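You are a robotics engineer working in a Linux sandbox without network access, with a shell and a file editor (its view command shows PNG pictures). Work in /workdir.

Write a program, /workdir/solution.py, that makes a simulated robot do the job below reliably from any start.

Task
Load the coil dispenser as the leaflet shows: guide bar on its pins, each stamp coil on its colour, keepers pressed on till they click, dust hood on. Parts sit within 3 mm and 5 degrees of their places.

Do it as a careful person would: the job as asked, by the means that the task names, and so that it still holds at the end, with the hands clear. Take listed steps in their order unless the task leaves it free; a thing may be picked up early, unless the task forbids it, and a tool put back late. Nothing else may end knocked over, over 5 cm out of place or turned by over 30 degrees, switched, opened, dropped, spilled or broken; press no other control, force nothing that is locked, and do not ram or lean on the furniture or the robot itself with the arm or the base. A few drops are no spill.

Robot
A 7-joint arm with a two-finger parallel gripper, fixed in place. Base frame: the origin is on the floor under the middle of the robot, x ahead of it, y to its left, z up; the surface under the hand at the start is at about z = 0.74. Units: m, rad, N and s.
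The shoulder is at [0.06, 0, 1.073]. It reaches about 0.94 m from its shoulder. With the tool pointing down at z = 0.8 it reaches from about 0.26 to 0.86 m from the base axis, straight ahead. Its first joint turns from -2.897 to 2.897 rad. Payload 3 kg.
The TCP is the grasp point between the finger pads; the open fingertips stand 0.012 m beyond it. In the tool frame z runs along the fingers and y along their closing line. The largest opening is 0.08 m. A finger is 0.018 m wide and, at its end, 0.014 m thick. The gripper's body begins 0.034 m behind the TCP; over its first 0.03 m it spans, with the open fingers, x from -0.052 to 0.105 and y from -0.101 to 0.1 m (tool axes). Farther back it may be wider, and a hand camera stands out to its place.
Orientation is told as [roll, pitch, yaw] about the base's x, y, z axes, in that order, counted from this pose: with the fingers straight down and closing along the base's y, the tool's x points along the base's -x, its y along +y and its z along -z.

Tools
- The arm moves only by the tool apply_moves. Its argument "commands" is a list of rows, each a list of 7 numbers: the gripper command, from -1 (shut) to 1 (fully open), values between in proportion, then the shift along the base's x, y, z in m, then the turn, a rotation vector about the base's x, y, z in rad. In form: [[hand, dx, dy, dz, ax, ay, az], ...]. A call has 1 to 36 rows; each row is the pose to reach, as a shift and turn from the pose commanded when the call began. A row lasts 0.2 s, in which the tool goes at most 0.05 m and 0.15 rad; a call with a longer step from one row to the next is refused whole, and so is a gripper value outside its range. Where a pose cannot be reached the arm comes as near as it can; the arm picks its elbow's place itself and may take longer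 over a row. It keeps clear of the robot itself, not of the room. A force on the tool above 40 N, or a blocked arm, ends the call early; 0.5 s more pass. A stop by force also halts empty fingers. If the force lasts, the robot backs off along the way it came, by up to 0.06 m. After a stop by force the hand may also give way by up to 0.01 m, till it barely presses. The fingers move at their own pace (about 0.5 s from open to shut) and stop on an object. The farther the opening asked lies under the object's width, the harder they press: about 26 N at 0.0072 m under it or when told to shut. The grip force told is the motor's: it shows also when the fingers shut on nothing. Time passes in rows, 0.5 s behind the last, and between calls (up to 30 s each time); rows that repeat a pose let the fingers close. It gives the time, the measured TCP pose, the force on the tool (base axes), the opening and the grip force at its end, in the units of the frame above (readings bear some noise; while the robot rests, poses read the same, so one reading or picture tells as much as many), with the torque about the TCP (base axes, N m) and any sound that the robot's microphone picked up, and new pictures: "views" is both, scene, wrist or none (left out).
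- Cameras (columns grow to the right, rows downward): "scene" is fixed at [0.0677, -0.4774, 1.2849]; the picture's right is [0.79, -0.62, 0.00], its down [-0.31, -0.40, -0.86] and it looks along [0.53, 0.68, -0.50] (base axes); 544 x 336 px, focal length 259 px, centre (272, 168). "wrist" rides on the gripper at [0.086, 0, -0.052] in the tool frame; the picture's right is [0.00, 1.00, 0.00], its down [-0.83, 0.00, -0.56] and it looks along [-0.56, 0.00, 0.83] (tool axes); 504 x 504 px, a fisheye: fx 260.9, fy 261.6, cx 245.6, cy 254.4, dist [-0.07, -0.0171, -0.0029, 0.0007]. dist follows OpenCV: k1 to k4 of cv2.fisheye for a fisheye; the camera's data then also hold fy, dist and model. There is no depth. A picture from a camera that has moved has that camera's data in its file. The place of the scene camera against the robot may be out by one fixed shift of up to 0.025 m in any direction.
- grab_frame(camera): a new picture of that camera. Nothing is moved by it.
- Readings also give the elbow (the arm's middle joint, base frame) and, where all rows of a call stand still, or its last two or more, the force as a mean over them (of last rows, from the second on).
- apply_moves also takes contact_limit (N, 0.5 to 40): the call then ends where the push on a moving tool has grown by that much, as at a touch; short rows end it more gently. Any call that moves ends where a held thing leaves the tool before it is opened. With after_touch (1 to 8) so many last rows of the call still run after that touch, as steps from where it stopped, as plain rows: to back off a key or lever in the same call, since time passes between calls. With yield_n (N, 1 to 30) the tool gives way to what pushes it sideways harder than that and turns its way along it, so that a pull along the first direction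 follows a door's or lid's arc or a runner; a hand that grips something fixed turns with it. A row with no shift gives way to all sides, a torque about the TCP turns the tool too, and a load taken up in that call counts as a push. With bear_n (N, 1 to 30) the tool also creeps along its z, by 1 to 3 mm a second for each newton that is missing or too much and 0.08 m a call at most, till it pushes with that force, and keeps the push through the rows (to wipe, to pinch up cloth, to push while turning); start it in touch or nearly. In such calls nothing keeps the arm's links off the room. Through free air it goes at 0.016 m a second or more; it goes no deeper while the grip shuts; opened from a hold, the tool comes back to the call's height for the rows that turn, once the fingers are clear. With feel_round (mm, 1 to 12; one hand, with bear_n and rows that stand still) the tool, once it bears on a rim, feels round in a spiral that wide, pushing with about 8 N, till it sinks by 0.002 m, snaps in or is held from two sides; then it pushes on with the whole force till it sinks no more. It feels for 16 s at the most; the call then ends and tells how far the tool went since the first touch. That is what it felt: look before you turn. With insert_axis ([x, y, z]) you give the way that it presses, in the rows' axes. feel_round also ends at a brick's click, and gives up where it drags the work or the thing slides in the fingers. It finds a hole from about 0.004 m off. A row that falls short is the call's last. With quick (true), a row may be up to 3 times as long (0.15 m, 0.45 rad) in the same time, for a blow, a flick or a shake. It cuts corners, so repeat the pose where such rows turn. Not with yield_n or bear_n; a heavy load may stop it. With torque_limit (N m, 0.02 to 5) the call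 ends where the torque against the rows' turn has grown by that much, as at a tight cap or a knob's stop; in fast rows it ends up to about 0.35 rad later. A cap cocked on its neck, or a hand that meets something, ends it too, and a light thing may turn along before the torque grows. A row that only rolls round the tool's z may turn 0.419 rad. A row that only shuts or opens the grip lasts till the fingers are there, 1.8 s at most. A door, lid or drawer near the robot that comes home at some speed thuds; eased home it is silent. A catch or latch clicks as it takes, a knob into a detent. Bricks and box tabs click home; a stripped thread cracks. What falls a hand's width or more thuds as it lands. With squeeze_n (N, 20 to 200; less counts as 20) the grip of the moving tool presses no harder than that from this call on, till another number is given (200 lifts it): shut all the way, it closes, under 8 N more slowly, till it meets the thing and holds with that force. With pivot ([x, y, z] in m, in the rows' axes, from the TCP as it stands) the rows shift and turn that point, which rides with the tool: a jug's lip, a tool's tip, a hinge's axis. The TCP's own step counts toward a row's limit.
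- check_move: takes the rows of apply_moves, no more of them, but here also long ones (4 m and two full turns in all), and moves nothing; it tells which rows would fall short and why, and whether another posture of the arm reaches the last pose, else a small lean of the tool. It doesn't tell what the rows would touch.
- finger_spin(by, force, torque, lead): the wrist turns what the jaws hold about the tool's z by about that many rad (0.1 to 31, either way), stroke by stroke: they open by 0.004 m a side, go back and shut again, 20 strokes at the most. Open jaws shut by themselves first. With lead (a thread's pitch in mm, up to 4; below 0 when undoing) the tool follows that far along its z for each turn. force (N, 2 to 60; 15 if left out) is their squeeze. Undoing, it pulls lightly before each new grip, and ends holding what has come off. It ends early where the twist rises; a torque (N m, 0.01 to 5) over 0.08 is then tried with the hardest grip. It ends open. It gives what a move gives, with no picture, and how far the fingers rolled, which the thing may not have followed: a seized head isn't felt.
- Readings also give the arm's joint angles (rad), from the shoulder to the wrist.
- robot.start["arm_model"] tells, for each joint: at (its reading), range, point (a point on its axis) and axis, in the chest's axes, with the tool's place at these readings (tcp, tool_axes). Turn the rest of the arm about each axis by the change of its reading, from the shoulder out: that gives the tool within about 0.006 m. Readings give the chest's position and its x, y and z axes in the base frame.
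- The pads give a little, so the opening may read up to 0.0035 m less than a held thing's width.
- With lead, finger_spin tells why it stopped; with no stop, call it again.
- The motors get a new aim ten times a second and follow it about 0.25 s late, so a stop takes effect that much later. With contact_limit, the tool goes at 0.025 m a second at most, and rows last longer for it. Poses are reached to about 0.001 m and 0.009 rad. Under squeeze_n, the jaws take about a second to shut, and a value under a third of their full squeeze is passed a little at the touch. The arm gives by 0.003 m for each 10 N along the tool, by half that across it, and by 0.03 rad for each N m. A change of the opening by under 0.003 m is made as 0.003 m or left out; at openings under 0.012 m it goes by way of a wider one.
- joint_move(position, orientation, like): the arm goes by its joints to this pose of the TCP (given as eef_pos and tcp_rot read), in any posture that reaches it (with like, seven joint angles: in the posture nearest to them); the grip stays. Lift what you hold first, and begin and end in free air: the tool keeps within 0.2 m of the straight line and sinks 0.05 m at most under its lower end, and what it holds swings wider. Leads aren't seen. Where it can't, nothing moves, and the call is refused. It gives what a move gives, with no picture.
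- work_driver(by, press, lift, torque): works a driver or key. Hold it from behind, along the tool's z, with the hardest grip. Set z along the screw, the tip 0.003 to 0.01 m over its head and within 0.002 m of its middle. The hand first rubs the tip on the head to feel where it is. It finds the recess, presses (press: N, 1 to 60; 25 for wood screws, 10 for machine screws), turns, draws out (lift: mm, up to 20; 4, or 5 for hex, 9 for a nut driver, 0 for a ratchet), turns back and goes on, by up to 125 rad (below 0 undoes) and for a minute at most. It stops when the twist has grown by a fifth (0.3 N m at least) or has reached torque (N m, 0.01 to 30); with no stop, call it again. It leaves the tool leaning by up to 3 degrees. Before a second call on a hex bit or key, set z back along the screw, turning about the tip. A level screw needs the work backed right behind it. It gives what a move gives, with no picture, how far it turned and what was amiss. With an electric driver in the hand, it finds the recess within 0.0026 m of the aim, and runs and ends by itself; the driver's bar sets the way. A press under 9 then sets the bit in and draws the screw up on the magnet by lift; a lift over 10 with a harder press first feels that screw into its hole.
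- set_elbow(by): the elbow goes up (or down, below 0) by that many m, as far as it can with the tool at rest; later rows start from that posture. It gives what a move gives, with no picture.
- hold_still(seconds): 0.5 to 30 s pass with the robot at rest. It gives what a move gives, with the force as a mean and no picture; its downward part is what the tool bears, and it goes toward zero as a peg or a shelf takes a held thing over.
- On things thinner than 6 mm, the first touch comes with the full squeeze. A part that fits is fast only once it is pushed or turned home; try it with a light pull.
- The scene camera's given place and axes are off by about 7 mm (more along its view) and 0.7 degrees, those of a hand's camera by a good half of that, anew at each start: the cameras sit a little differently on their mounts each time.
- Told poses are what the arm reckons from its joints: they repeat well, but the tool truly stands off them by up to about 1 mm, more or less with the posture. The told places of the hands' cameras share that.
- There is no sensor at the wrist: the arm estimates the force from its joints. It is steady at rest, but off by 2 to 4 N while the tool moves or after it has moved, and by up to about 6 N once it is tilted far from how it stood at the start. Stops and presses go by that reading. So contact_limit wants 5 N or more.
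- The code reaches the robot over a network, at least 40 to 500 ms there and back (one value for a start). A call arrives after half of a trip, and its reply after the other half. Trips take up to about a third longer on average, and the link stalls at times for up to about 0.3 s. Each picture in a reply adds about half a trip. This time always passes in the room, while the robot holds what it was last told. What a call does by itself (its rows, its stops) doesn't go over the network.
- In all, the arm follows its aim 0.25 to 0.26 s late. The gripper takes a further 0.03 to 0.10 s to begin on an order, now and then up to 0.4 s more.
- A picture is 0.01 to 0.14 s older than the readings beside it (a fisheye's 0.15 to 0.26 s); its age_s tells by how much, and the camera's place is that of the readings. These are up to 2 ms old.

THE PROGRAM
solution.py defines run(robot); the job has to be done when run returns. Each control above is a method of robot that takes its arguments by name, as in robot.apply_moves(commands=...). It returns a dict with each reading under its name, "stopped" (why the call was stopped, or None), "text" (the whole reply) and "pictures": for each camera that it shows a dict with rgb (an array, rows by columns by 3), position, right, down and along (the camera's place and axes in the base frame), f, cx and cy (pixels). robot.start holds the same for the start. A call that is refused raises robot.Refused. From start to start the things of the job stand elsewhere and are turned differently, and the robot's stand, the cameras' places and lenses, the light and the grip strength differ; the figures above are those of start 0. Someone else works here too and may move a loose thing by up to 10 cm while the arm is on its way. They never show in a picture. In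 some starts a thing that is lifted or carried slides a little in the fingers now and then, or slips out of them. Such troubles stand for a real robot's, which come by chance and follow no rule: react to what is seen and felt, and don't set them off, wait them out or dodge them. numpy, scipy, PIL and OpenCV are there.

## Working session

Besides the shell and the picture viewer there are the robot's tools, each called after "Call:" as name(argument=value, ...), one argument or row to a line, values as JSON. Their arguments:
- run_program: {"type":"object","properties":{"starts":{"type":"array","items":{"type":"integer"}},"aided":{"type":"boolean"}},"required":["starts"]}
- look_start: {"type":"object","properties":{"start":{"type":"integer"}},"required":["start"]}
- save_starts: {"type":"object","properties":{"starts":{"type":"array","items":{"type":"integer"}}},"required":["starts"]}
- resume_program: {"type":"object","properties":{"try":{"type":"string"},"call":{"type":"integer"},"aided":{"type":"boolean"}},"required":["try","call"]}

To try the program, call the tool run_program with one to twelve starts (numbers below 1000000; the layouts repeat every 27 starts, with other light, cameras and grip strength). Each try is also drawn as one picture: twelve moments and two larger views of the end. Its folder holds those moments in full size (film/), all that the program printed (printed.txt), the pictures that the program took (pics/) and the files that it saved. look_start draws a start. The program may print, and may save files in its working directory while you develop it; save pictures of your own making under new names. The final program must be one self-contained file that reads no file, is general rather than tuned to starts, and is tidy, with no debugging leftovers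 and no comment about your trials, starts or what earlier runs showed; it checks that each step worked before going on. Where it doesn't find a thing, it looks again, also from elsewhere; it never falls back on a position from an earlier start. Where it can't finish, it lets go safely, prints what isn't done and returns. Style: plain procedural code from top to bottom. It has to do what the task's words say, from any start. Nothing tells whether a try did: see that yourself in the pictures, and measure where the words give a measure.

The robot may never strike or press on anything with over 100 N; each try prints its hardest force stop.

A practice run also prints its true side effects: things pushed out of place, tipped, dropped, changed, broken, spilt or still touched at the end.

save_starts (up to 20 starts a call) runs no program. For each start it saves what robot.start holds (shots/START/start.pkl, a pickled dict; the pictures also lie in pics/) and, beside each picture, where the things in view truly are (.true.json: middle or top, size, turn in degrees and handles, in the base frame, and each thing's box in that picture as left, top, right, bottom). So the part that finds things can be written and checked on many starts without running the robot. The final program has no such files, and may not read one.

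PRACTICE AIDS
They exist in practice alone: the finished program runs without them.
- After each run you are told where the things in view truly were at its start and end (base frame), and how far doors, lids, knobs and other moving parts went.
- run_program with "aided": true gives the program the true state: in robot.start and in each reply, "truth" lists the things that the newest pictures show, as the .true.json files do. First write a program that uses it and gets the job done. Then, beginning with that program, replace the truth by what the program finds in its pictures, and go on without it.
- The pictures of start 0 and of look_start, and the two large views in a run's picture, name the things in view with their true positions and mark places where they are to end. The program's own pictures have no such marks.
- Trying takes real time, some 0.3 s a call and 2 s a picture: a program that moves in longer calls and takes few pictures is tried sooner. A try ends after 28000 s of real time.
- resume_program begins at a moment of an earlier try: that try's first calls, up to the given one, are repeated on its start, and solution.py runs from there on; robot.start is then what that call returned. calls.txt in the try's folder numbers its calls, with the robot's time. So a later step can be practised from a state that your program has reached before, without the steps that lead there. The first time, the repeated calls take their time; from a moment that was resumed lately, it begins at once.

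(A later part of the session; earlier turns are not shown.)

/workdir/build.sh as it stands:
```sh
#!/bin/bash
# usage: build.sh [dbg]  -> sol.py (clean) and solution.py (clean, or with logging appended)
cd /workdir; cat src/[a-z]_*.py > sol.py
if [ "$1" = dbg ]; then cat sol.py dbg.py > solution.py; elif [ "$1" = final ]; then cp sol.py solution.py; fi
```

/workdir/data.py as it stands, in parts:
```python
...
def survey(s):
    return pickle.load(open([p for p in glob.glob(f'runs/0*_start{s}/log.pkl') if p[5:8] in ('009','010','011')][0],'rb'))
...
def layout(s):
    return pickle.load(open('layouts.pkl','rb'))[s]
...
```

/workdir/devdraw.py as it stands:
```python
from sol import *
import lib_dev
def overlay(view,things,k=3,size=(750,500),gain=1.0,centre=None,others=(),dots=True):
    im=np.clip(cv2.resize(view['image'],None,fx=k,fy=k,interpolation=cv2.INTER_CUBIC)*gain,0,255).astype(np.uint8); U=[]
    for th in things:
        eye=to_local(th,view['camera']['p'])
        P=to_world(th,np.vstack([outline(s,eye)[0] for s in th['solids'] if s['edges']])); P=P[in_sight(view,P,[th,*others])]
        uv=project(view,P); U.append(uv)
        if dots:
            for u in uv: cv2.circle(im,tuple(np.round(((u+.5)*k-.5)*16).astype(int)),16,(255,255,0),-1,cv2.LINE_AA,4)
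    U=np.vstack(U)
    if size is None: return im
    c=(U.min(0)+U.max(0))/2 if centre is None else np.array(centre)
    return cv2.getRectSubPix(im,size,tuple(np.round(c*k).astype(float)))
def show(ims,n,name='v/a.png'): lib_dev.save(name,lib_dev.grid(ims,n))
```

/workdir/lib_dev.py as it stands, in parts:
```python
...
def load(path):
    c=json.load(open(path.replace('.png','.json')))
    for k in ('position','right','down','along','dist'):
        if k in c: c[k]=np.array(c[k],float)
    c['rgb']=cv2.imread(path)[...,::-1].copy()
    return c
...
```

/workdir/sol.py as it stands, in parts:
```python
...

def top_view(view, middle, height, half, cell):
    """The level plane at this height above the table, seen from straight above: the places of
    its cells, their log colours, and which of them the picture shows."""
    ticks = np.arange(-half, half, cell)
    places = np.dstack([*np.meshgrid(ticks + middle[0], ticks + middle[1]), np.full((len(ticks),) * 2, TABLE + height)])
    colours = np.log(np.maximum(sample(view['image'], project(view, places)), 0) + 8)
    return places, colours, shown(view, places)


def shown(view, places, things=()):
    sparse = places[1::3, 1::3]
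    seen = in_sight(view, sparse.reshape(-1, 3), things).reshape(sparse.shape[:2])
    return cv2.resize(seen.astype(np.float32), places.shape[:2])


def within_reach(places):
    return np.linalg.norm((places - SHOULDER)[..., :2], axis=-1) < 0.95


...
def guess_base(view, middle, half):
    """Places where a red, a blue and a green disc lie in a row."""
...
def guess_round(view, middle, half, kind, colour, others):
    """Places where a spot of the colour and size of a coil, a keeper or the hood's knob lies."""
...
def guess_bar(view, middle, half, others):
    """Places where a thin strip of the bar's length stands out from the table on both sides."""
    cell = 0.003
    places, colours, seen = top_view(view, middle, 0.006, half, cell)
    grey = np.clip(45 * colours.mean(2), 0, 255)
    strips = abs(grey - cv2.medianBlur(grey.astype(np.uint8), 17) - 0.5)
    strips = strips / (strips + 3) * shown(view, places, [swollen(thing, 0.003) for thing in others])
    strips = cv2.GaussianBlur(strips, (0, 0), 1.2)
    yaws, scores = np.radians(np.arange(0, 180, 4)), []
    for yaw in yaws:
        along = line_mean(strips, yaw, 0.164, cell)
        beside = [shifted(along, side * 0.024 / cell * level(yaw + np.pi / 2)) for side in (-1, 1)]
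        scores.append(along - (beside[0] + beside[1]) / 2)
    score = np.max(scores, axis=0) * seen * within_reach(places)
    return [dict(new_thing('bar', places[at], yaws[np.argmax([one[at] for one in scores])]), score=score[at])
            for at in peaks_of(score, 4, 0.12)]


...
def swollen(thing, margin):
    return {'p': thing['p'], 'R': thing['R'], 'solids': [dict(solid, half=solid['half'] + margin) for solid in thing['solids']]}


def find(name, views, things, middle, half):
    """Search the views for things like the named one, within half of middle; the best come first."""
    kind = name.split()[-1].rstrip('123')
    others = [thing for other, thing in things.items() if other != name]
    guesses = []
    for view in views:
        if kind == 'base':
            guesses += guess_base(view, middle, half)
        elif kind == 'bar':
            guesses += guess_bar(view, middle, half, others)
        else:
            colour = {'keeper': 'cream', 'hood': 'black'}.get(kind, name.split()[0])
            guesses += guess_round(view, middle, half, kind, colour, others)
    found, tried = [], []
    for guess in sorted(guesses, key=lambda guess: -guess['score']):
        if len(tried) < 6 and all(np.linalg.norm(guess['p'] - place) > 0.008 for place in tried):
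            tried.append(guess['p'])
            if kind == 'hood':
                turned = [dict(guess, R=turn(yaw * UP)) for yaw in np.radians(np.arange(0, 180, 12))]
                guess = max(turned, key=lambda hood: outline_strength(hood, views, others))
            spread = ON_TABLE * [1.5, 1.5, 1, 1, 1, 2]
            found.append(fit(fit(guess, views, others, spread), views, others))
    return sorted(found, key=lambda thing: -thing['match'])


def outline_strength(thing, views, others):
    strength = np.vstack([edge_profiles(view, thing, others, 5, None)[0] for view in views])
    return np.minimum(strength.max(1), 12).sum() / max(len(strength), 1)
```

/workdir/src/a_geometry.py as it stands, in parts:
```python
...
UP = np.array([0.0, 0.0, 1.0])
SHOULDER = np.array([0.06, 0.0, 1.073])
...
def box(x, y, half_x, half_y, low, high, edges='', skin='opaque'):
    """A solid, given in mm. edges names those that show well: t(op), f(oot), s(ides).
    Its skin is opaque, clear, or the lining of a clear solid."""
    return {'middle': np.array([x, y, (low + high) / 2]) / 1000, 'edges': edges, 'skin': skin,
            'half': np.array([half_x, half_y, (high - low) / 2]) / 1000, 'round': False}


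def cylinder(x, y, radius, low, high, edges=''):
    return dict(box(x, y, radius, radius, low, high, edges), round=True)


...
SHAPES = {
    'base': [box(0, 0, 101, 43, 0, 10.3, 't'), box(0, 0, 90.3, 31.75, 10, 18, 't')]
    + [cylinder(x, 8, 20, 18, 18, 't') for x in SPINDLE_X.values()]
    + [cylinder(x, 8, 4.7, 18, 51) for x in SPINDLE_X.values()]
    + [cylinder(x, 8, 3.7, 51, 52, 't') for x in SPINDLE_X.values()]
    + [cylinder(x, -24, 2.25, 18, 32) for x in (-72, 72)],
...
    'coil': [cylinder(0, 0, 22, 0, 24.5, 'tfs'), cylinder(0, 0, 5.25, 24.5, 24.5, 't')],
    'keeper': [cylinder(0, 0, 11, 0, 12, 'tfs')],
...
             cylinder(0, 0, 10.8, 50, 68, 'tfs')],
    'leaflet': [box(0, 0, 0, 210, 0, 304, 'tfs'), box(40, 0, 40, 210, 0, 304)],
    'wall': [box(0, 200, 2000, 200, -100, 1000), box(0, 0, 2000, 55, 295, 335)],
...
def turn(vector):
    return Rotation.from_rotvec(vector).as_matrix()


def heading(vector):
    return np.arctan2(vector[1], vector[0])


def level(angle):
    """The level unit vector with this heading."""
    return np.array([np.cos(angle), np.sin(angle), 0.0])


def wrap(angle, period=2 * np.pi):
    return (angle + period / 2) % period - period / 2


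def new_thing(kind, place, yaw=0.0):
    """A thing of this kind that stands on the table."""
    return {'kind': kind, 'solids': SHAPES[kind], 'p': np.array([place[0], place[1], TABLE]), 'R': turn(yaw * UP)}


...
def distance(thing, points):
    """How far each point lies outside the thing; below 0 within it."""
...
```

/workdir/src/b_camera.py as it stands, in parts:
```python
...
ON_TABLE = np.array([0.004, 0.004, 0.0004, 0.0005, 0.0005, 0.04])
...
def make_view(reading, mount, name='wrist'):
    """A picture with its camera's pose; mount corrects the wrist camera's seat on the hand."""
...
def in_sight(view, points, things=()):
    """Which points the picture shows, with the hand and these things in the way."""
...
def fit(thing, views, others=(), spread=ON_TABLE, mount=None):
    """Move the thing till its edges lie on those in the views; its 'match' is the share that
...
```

View /workdir/v/a.png

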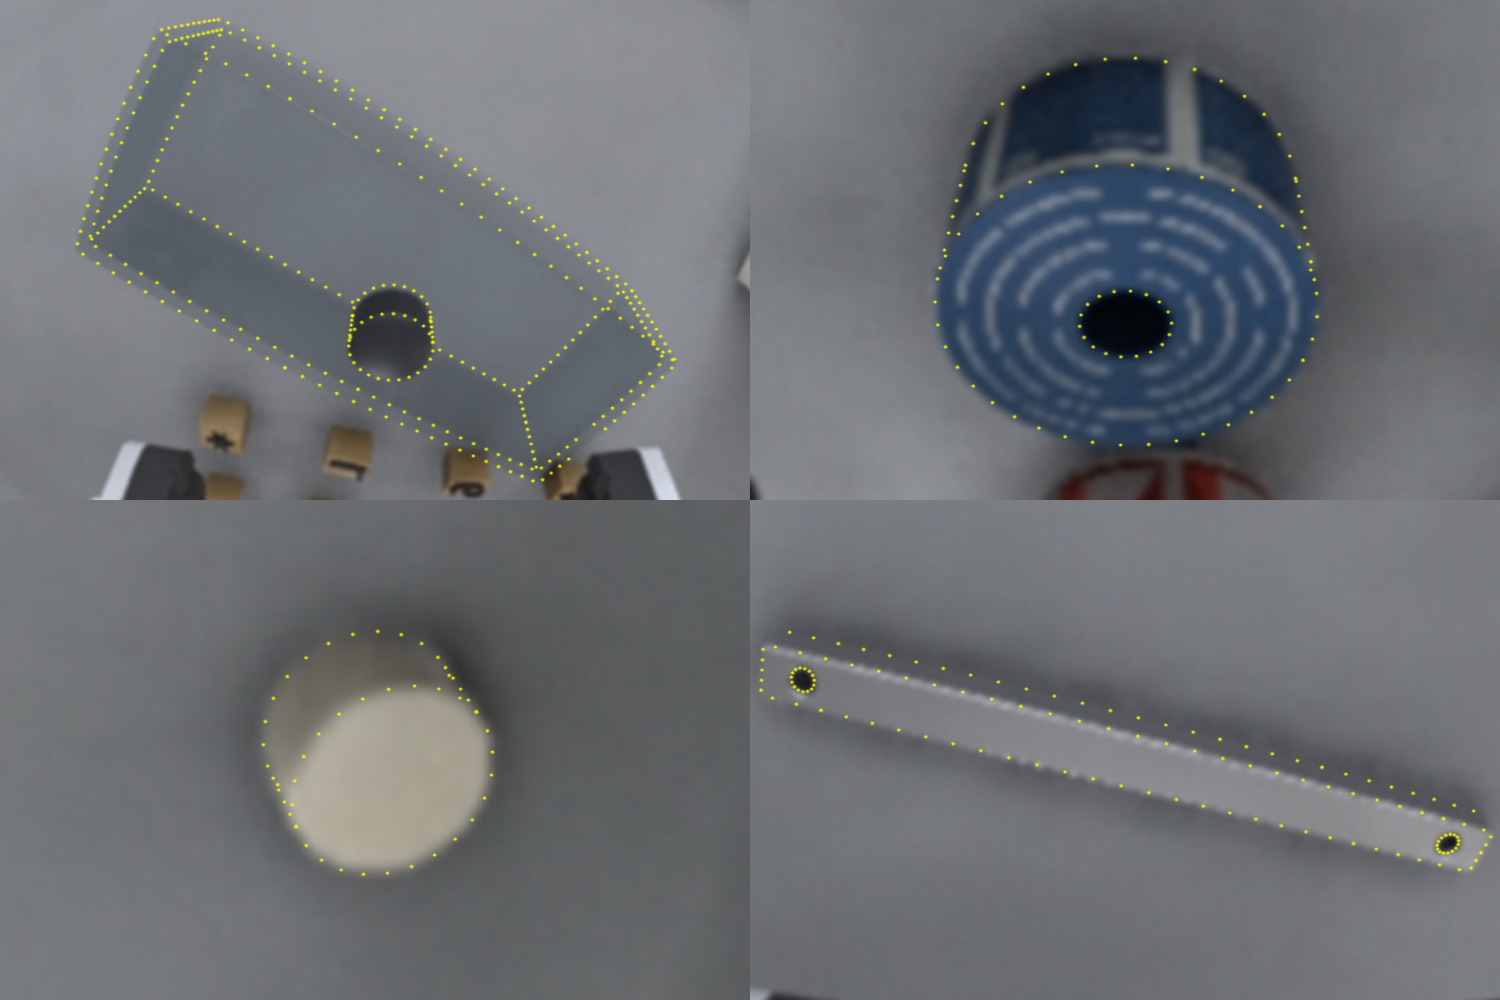

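```bash
cd /workdir
python3 - <<'EOF'
s=open('src/a_geometry.py').read()
s=s.replace("""[cylinder(0, 0, 22, 0, 24.5, 'tfs'), cylinder(0, 0, 5.25, 24.5, 24.5, 't')]""","""[cylinder(0, 0, 22, 0, 24.5, 'ts'), cylinder(0, 0, 22, 2.1, 2.1, 't'), cylinder(0, 0, 5.25, 24.5, 24.5, 't')]""")
s=s.replace("cylinder(0, 0, 10.8, 50, 68, 'tfs')","cylinder(0, 0, 10.8, 54, 67.7, 'tfs')")
s=s.replace("box(40, 0, 40, 210, 0, 304)]","box(40, 0, 40, 210, -5, 304)]")
open('src/a_geometry.py','w').write(s)
s=open('src/c_detect.py').read()
s=s.replace("""    strips = strips / (strips + 3) * shown(view, places, [swollen(thing, 0.003) for thing in others])
""","""    strips = strips / (strips + 3) * shown(view, places, others, 0.015)
""")
s=s.replace('''def shown(view, places, things=()):
    sparse = places[1::3, 1::3]
    seen = in_sight(view, sparse.reshape(-1, 3), things).reshape(sparse.shape[:2])
    return cv2.resize(seen.astype(np.float32), places.shape[:2])
''','''def shown(view, places, things=(), margin=0.0):
    """Which places of a top view are in sight and at least the margin away from the things."""
    points = places[1::3, 1::3].reshape(-1, 3)
    seen = in_sight(view, points, things)
    for thing in things:
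        seen &= distance(thing, points) > margin
    return cv2.resize(seen.astype(np.float32).reshape(len(places[1::3]), -1), places.shape[:2])
''')
s=s.replace("""    return np.linalg.norm((places - SHOULDER)[..., :2], axis=-1) < 0.95""","""    return abs(np.linalg.norm((places - SHOULDER)[..., :2], axis=-1) - 0.625) < 0.325""")
a=s.index("def find(name"); b=s.index("def outline_strength")
s=s[:a]+'''def kind_of(name):
    return name.split()[-1]


def find(name, views, others, middle, half):
    """Search the views for the named thing within half of middle. Gives all that fit, best first."""
    kind, guesses = kind_of(name), []
    for view in views:
        if kind == 'base':
            guesses += guess_base(view, middle, half)
        elif kind == 'bar':
            guesses += guess_bar(view, middle, half, others)
        else:
            colour = {'keeper': 'cream', 'hood': 'black'}.get(kind, name.split()[0])
            guesses += guess_round(view, middle, half, kind, colour, others)
    found, tried = [], []
    for guess in sorted(guesses, key=lambda guess: -guess['score']):
        fresh = all(np.linalg.norm(guess['p'] - place) > 0.012 for place in tried + [thing['p'] for thing in found])
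        if fresh and len(tried) < 8 and guess['score'] > LEAST_SCORE[kind]:
            tried.append(guess['p'])
            if kind == 'hood':
                turned = [dict(guess, R=turn(yaw * UP)) for yaw in np.radians(np.arange(0, 180, 10))]
                guess = max(turned, key=lambda hood: outline_strength(hood, views, others))
            thing = fit(fit(guess, views, others, ON_TABLE * [1.5, 1.5, 1, 1, 1, 2]), views, others)
            if is_sound(thing) and all(np.linalg.norm(thing['p'] - other['p']) > 0.015 for other in found):
                found.append(thing)
    return sorted(found, key=lambda thing: -thing['match'])


def is_sound(thing):
    return thing['match'] > LEAST_MATCH[thing['kind']]


'''+s[b:]
s=s.replace("""

def top_view""","""LEAST_SCORE = {'base': 0.2, 'bar': 0.25, 'coil': 0.17, 'keeper': 0.22, 'hood': 0.2}
LEAST_MATCH = {'base': 0.55, 'bar': 0.6, 'coil': 0.6, 'keeper': 0.5, 'hood': 0.45}


def top_view""",1)
open('src/c_detect.py','w').write(s)
EOF
./build.sh; cat > t_parts.py <<'EOF'
from sol import *
from data import *
import time,sys
np.set_printoptions(precision=1,suppress=True,linewidth=200)
M=pickle.load(open('mounts2.pkl','rb')); W={**pickle.load(open('fixed0.pkl','rb')),**pickle.load(open('fixed1.pkl','rb'))}
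for s in range(int(sys.argv[1]),27,2):
    L=survey(s); T={t['name']:t for t in layout(s)}; V=[make_view(r,M[s]) for r in L[:6]]; V=[V[i] for i in eval(sys.argv[2])]; t0=time.time()
    b=T['coil dispenser base']; az=heading(b['centre']); base=new_thing('base',b['centre'],np.radians(b['yaw']))
    things=[base]+[dict(w,solids=SHAPES[w['kind']]) for w in W[s]]; o='%2d'%s
    for nm,name in (('red coil','red stamp coil'),('blue coil','blue stamp coil'),('green coil','green stamp coil'),('hood','dust hood'),('keeper','coil keeper'),('bar','guide bar')):
        tp=[t['centre'][:2] for t in layout(s) if t['name']==name]; good=['--']*len(tp); bad=''
        for g in find(nm,V,list(things),0.65*level(az+.1),0.48):
            d=np.linalg.norm(np.array(tp)-g['p'][:2],axis=1)
            if nm in('hood','bar') and abs(wrap(heading(g['R'][:,0])-np.radians(T[name]['yaw']),np.pi))>0.06: d+=1
            if d.min()<0.008: good[d.argmin()]='%.0f,%.0f'%(100*g['match'],100*g['score']); things.append(g)
            else: bad=bad or '/%.0f,%.0f'%(100*g['match'],100*g['score'])
        o+=' |%s %s%s'%(nm[:2],' '.join(good),bad)
    print(o,'%.0fs'%(time.time()-t0),flush=True)
EOF
export OMP_NUM_THREADS=1; (python3 t_parts.py 0 "[0,2,3,4,5]" > o0.txt & python3 t_parts.py 1 "[0,2,3,4,5]" > o1.txt; wait); sort -n o0.txt o1.txt
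```

```text
 0 |re 84,26 |bl 85,40 |gr 80,35 |ho -- |ke 88,32 87,34 88,35/76,22 |ba 91,56 19s
 1 |re 74,23 |bl 80,38 |gr 83,34 |ho -- |ke 83,30 83,36 87,32 |ba 82,57/82,35 20s
 2 |re 84,34 |bl 86,34 |gr 86,30 |ho -- |ke 89,33 88,33 84,31 |ba 88,63/61,37 22s
 3 |re 87,38 |bl 83,31 |gr 85,34 |ho -- |ke 85,32 90,34 91,33 |ba 89,55 22s
 4 |re 79,31 |bl -- |gr 84,34 |ho -- |ke 88,36 87,36 89,35 |ba 89,59 21s
 5 |re 86,34 |bl 89,28 |gr 85,37 |ho -- |ke 87,33 87,29 88,32 |ba 92,61 20s
 6 |re 79,25 |bl 78,19 |gr 83,33 |ho -- |ke 84,34 80,33 82,32 |ba 84,52/99,39 21s
 7 |re 82,32 |bl 88,37 |gr 81,37 |ho -- |ke 87,31 84,30 88,33 |ba 91,58 22s
 8 |re 84,36 |bl 87,29 |gr 85,22 |ho -- |ke 89,33 88,31 86,37 |ba 88,63/62,40 19s
 9 |re 82,33 |bl 86,34 |gr 84,37 |ho -- |ke 86,31 86,38 88,36 |ba 94,67 18s
10 |re 85,36 |bl 88,36 |gr 85,37 |ho -- |ke 86,31 90,34 88,30/50,50 |ba 94,57 18s
11 |re 84,28 |bl 86,34 |gr 83,37 |ho -- |ke 86,29 84,27 87,32 |ba --/62,60 18s
12 |re 81,36 |bl 82,38 |gr 83,33 |ho -- |ke 86,35 84,31 86,31 |ba 85,50/62,43 17s
13 |re 86,36 |bl 86,32 |gr 88,36 |ho -- |ke 85,34 86,31 88,36/54,22 |ba 88,60 17s
14 |re 83,32 |bl 86,36 |gr 83,37 |ho -- |ke 82,29 86,39 85,35/65,28 |ba 80,58 18s
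15 |re 82,31 |bl 84,40 |gr 84,37 |ho -- |ke 86,32 84,34 85,32/77,26 |ba 84,62 17s
16 |re 85,37 |bl 87,32 |gr 85,37 |ho -- |ke 89,34 88,33 86,29 |ba 90,61/63,41 18s
17 |re 74,34 |bl 77,32 |gr 75,34 |ho -- |ke 72,32 79,31 73,32 |ba 86,61/92,34 17s
18 |re 84,36 |bl 87,25 |gr 86,29 |ho -- |ke 86,34 86,34 85,35 |ba 91,58 18s
19 |re 84,33 |bl 82,38 |gr 85,31 |ho -- |ke 83,36 86,34 80,36/54,24 |ba 87,57/78,36 18s
20 |re 86,35 |bl 84,24 |gr 84,35 |ho -- |ke 87,34 87,34 85,30 |ba 95,65/61,37 18s
21 |re 86,34 |bl 89,37 |gr 83,28 |ho -- |ke 84,34 86,32 88,31/76,24 |ba 90,57 19s
22 |re 82,28 |bl 84,33 |gr 84,37 |ho -- |ke 89,35 83,28 85,30 |ba 87,58/99,35 17s
23 |re 81,36 |bl 85,37 |gr 81,38 |ho -- |ke 88,32 85,28 86,31/56,23 |ba 87,59/60,43 19s
24 |re 84,30 |bl 85,37 |gr 80,34 |ho -- |ke 87,29 84,36 88,35/77,27 |ba 93,57 18s
25 |re 81,33 |bl 82,33 |gr 81,24 |ho -- |ke 87,31 85,39 86,32 |ba 90,59 18s
26 |re 81,37 |bl 84,41 |gr 85,34 |ho -- |ke 84,31 86,33 87,32 |ba 89,56 17s
```

```bash
cd /workdir && cat build.sh && wc -l src/*.py && cat src/a_geometry.py
```

```text
#!/bin/bash
# usage: build.sh [dbg]  -> sol.py (clean) and solution.py (clean, or with logging appended)
cd /workdir; cat src/[a-z]_*.py > sol.py
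if [ "$1" = dbg ]; then cat sol.py dbg.py > solution.py; elif [ "$1" = final ]; then cp sol.py solution.py; fi
  142 src/a_geometry.py
  144 src/b_camera.py
  193 src/c_detect.py
  479 total
"""Load the coil dispenser: guide bar, three stamp coils, three keepers, dust hood.

Every thing is a dict of simple solids with a place p and axes R. The same solids serve to
fit its edges in the wrist camera's pictures and to keep the hand clear of it.
"""
import cv2
import numpy as np
from scipy.spatial.transform import Rotation

TABLE = 0.74
UP = np.array([0.0, 0.0, 1.0])
SHOULDER = np.array([0.06, 0.0, 1.073])
FINGERS_DOWN = np.diag([-1.0, 1.0, -1.0])


# ---------------------------------------------------------------- shapes

def box(x, y, half_x, half_y, low, high, edges='', skin='opaque'):
    """A solid, given in mm. edges names those that show well: t(op), f(oot), s(ides).
    Its skin is opaque, clear, or the lining of a clear solid."""
    return {'middle': np.array([x, y, (low + high) / 2]) / 1000, 'edges': edges, 'skin': skin,
            'half': np.array([half_x, half_y, (high - low) / 2]) / 1000, 'round': False}


def cylinder(x, y, radius, low, high, edges=''):
    return dict(box(x, y, radius, radius, low, high, edges), round=True)


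SPINDLE_X = {'red': -58, 'blue': 0, 'green': 58}
SHAPES = {
    'base': [box(0, 0, 101, 43, 0, 10.3, 't'), box(0, 0, 90.3, 31.75, 10, 18, 't')]
    + [cylinder(x, 8, 20, 18, 18, 't') for x in SPINDLE_X.values()]
    + [cylinder(x, 8, 4.7, 18, 51) for x in SPINDLE_X.values()]
    + [cylinder(x, 8, 3.7, 51, 52, 't') for x in SPINDLE_X.values()]
    + [cylinder(x, -24, 2.25, 18, 32) for x in (-72, 72)],
    'bar': [box(0, 0, 82, 6, 0, 10, 'tf')] + [cylinder(x, 0, 2.7, 10, 10, 't') for x in (-72, 72)],
    'coil': [cylinder(0, 0, 22, 0, 24.5, 'ts'), cylinder(0, 0, 22, 2.1, 2.1, 't'), cylinder(0, 0, 5.25, 24.5, 24.5, 't')],
    'keeper': [cylinder(0, 0, 11, 0, 12, 'tfs')],
    'hood': [box(0, 0, 95, 37, 0, 50, 'tfs', 'clear'), box(0, 0, 92, 34, 0, 47, 'tfs', 'lining'),
             cylinder(0, 0, 10.8, 54, 67.7, 'tfs')],
    'leaflet': [box(0, 0, 0, 210, 0, 304, 'tfs'), box(40, 0, 40, 210, -5, 304)],
    'wall': [box(0, 200, 2000, 200, -100, 1000), box(0, 0, 2000, 55, 295, 335)],
}


def hand_solids(opening):
    """The gripper, its camera and the wrist, in the tool's frame."""
    solids = [box(0, 0, 20, 101, -100, -39), box(0, 0, 20, 92, -40, -34), box(0, 0, 31, 60, -100, -36),
              box(-40, 0, 12, 25, -100, -45), box(68, 0, 37, 20, -100, -43),
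              cylinder(0, 0, 50, -150, -100), cylinder(0, 0, 65, -270, -150)]
    for side in (-1, 1):
        solids += [box(0, side * (500 * opening + 7), 9, 7, -8, 12),
                   box(0, side * (500 * opening + 13), 10.5, 13, -35, -8)]
    return solids


def turn(vector):
    return Rotation.from_rotvec(vector).as_matrix()


def heading(vector):
    return np.arctan2(vector[1], vector[0])


def level(angle):
    """The level unit vector with this heading."""
    return np.array([np.cos(angle), np.sin(angle), 0.0])


def wrap(angle, period=2 * np.pi):
    return (angle + period / 2) % period - period / 2


def new_thing(kind, place, yaw=0.0):
    """A thing of this kind that stands on the table."""
    return {'kind': kind, 'solids': SHAPES[kind], 'p': np.array([place[0], place[1], TABLE]), 'R': turn(yaw * UP)}


def to_world(thing, points):
    return points @ thing['R'].T + thing['p']


def to_local(thing, points):
    return (points - thing['p']) @ thing['R']


def distance(thing, points):
    """How far each point lies outside the thing; below 0 within it."""
    local, nearest = to_local(thing, points), np.inf
    for solid in thing['solids']:
        q = abs(local - solid['middle'])
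        if solid['round']:
            q = np.stack([np.hypot(q[..., 0], q[..., 1]), q[..., 2]], -1) - solid['half'][1:]
        else:
            q = q - solid['half']
        nearest = np.minimum(nearest, np.linalg.norm(np.maximum(q, 0), axis=-1) + np.minimum(q.max(-1), 0))
    return nearest


def blocks(solid, eye, points):
    """Which of the points the solid hides from the eye."""
    start, ray, half = points - solid['middle'], eye - points + 1e-9, solid['half'] - 3e-4
    if half.min() < 0.001:
        return np.zeros(len(points), bool)
    enter = ((-np.sign(ray) * half - start) / ray).max(1)
    leave = ((np.sign(ray) * half - start) / ray).min(1)
    if solid['round']:
        square, along = (ray[:, :2] ** 2).sum(1), (start * ray)[:, :2].sum(1)
        root = np.sqrt(np.maximum(along ** 2 - square * ((start[:, :2] ** 2).sum(1) - half[0] ** 2), 0))
        enter, leave = np.maximum(enter, (-along - root) / square), np.minimum(leave, (root - along) / square)
    return (enter < leave) & (leave > 0) & (enter < 1)


def outline(solid, eye):
    """Points on the solid's marked edges as seen from the eye, with the edges' directions."""
    middle, half = solid['middle'], solid['half']
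    if solid['round']:
        angles = np.linspace(0, 2 * np.pi, int(12 + 1200 * half[0]), endpoint=False)
        rim = np.c_[np.cos(angles), np.sin(angles), 0 * angles] * half
        sight = eye - middle
        spread = np.arccos(min(1.0, half[0] / np.hypot(*sight[:2])))
        uprights = [level(heading(sight) + side * spread) * half for side in (-1, 1)]
        rim_along = np.cross(UP, rim) / half[0]
    else:
        uprights = np.array([[1, 1, 0], [-1, 1, 0], [-1, -1, 0], [1, -1, 0]]) * half
        pieces = [strip(a, b) for a, b in zip(uprights, np.roll(uprights, 1, 0)) if np.any(a != b)]
        rim, rim_along = map(np.vstack, zip(*pieces))
    top = half * UP
    edges = {'t': [(rim + top, rim_along)], 'f': [(rim - top, rim_along)],
             's': [strip(point - top, point + top) for point in uprights if half[2] > 0]}
    points, along = map(np.vstack, zip(*[edge for mark in solid['edges'] for edge in edges[mark]]))
    points = points + middle
    seen = ~blocks(solid, 2 * points - eye if solid['skin'] == 'lining' else eye, points)
    return points[seen], along[seen]


def strip(a, b):
    length = np.linalg.norm(b - a)
    count = int(min(4 + 150 * length, 30))
    return a + np.outer((np.arange(count) + 0.5) / count, b - a), np.tile((b - a) / length, (count, 1))
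```

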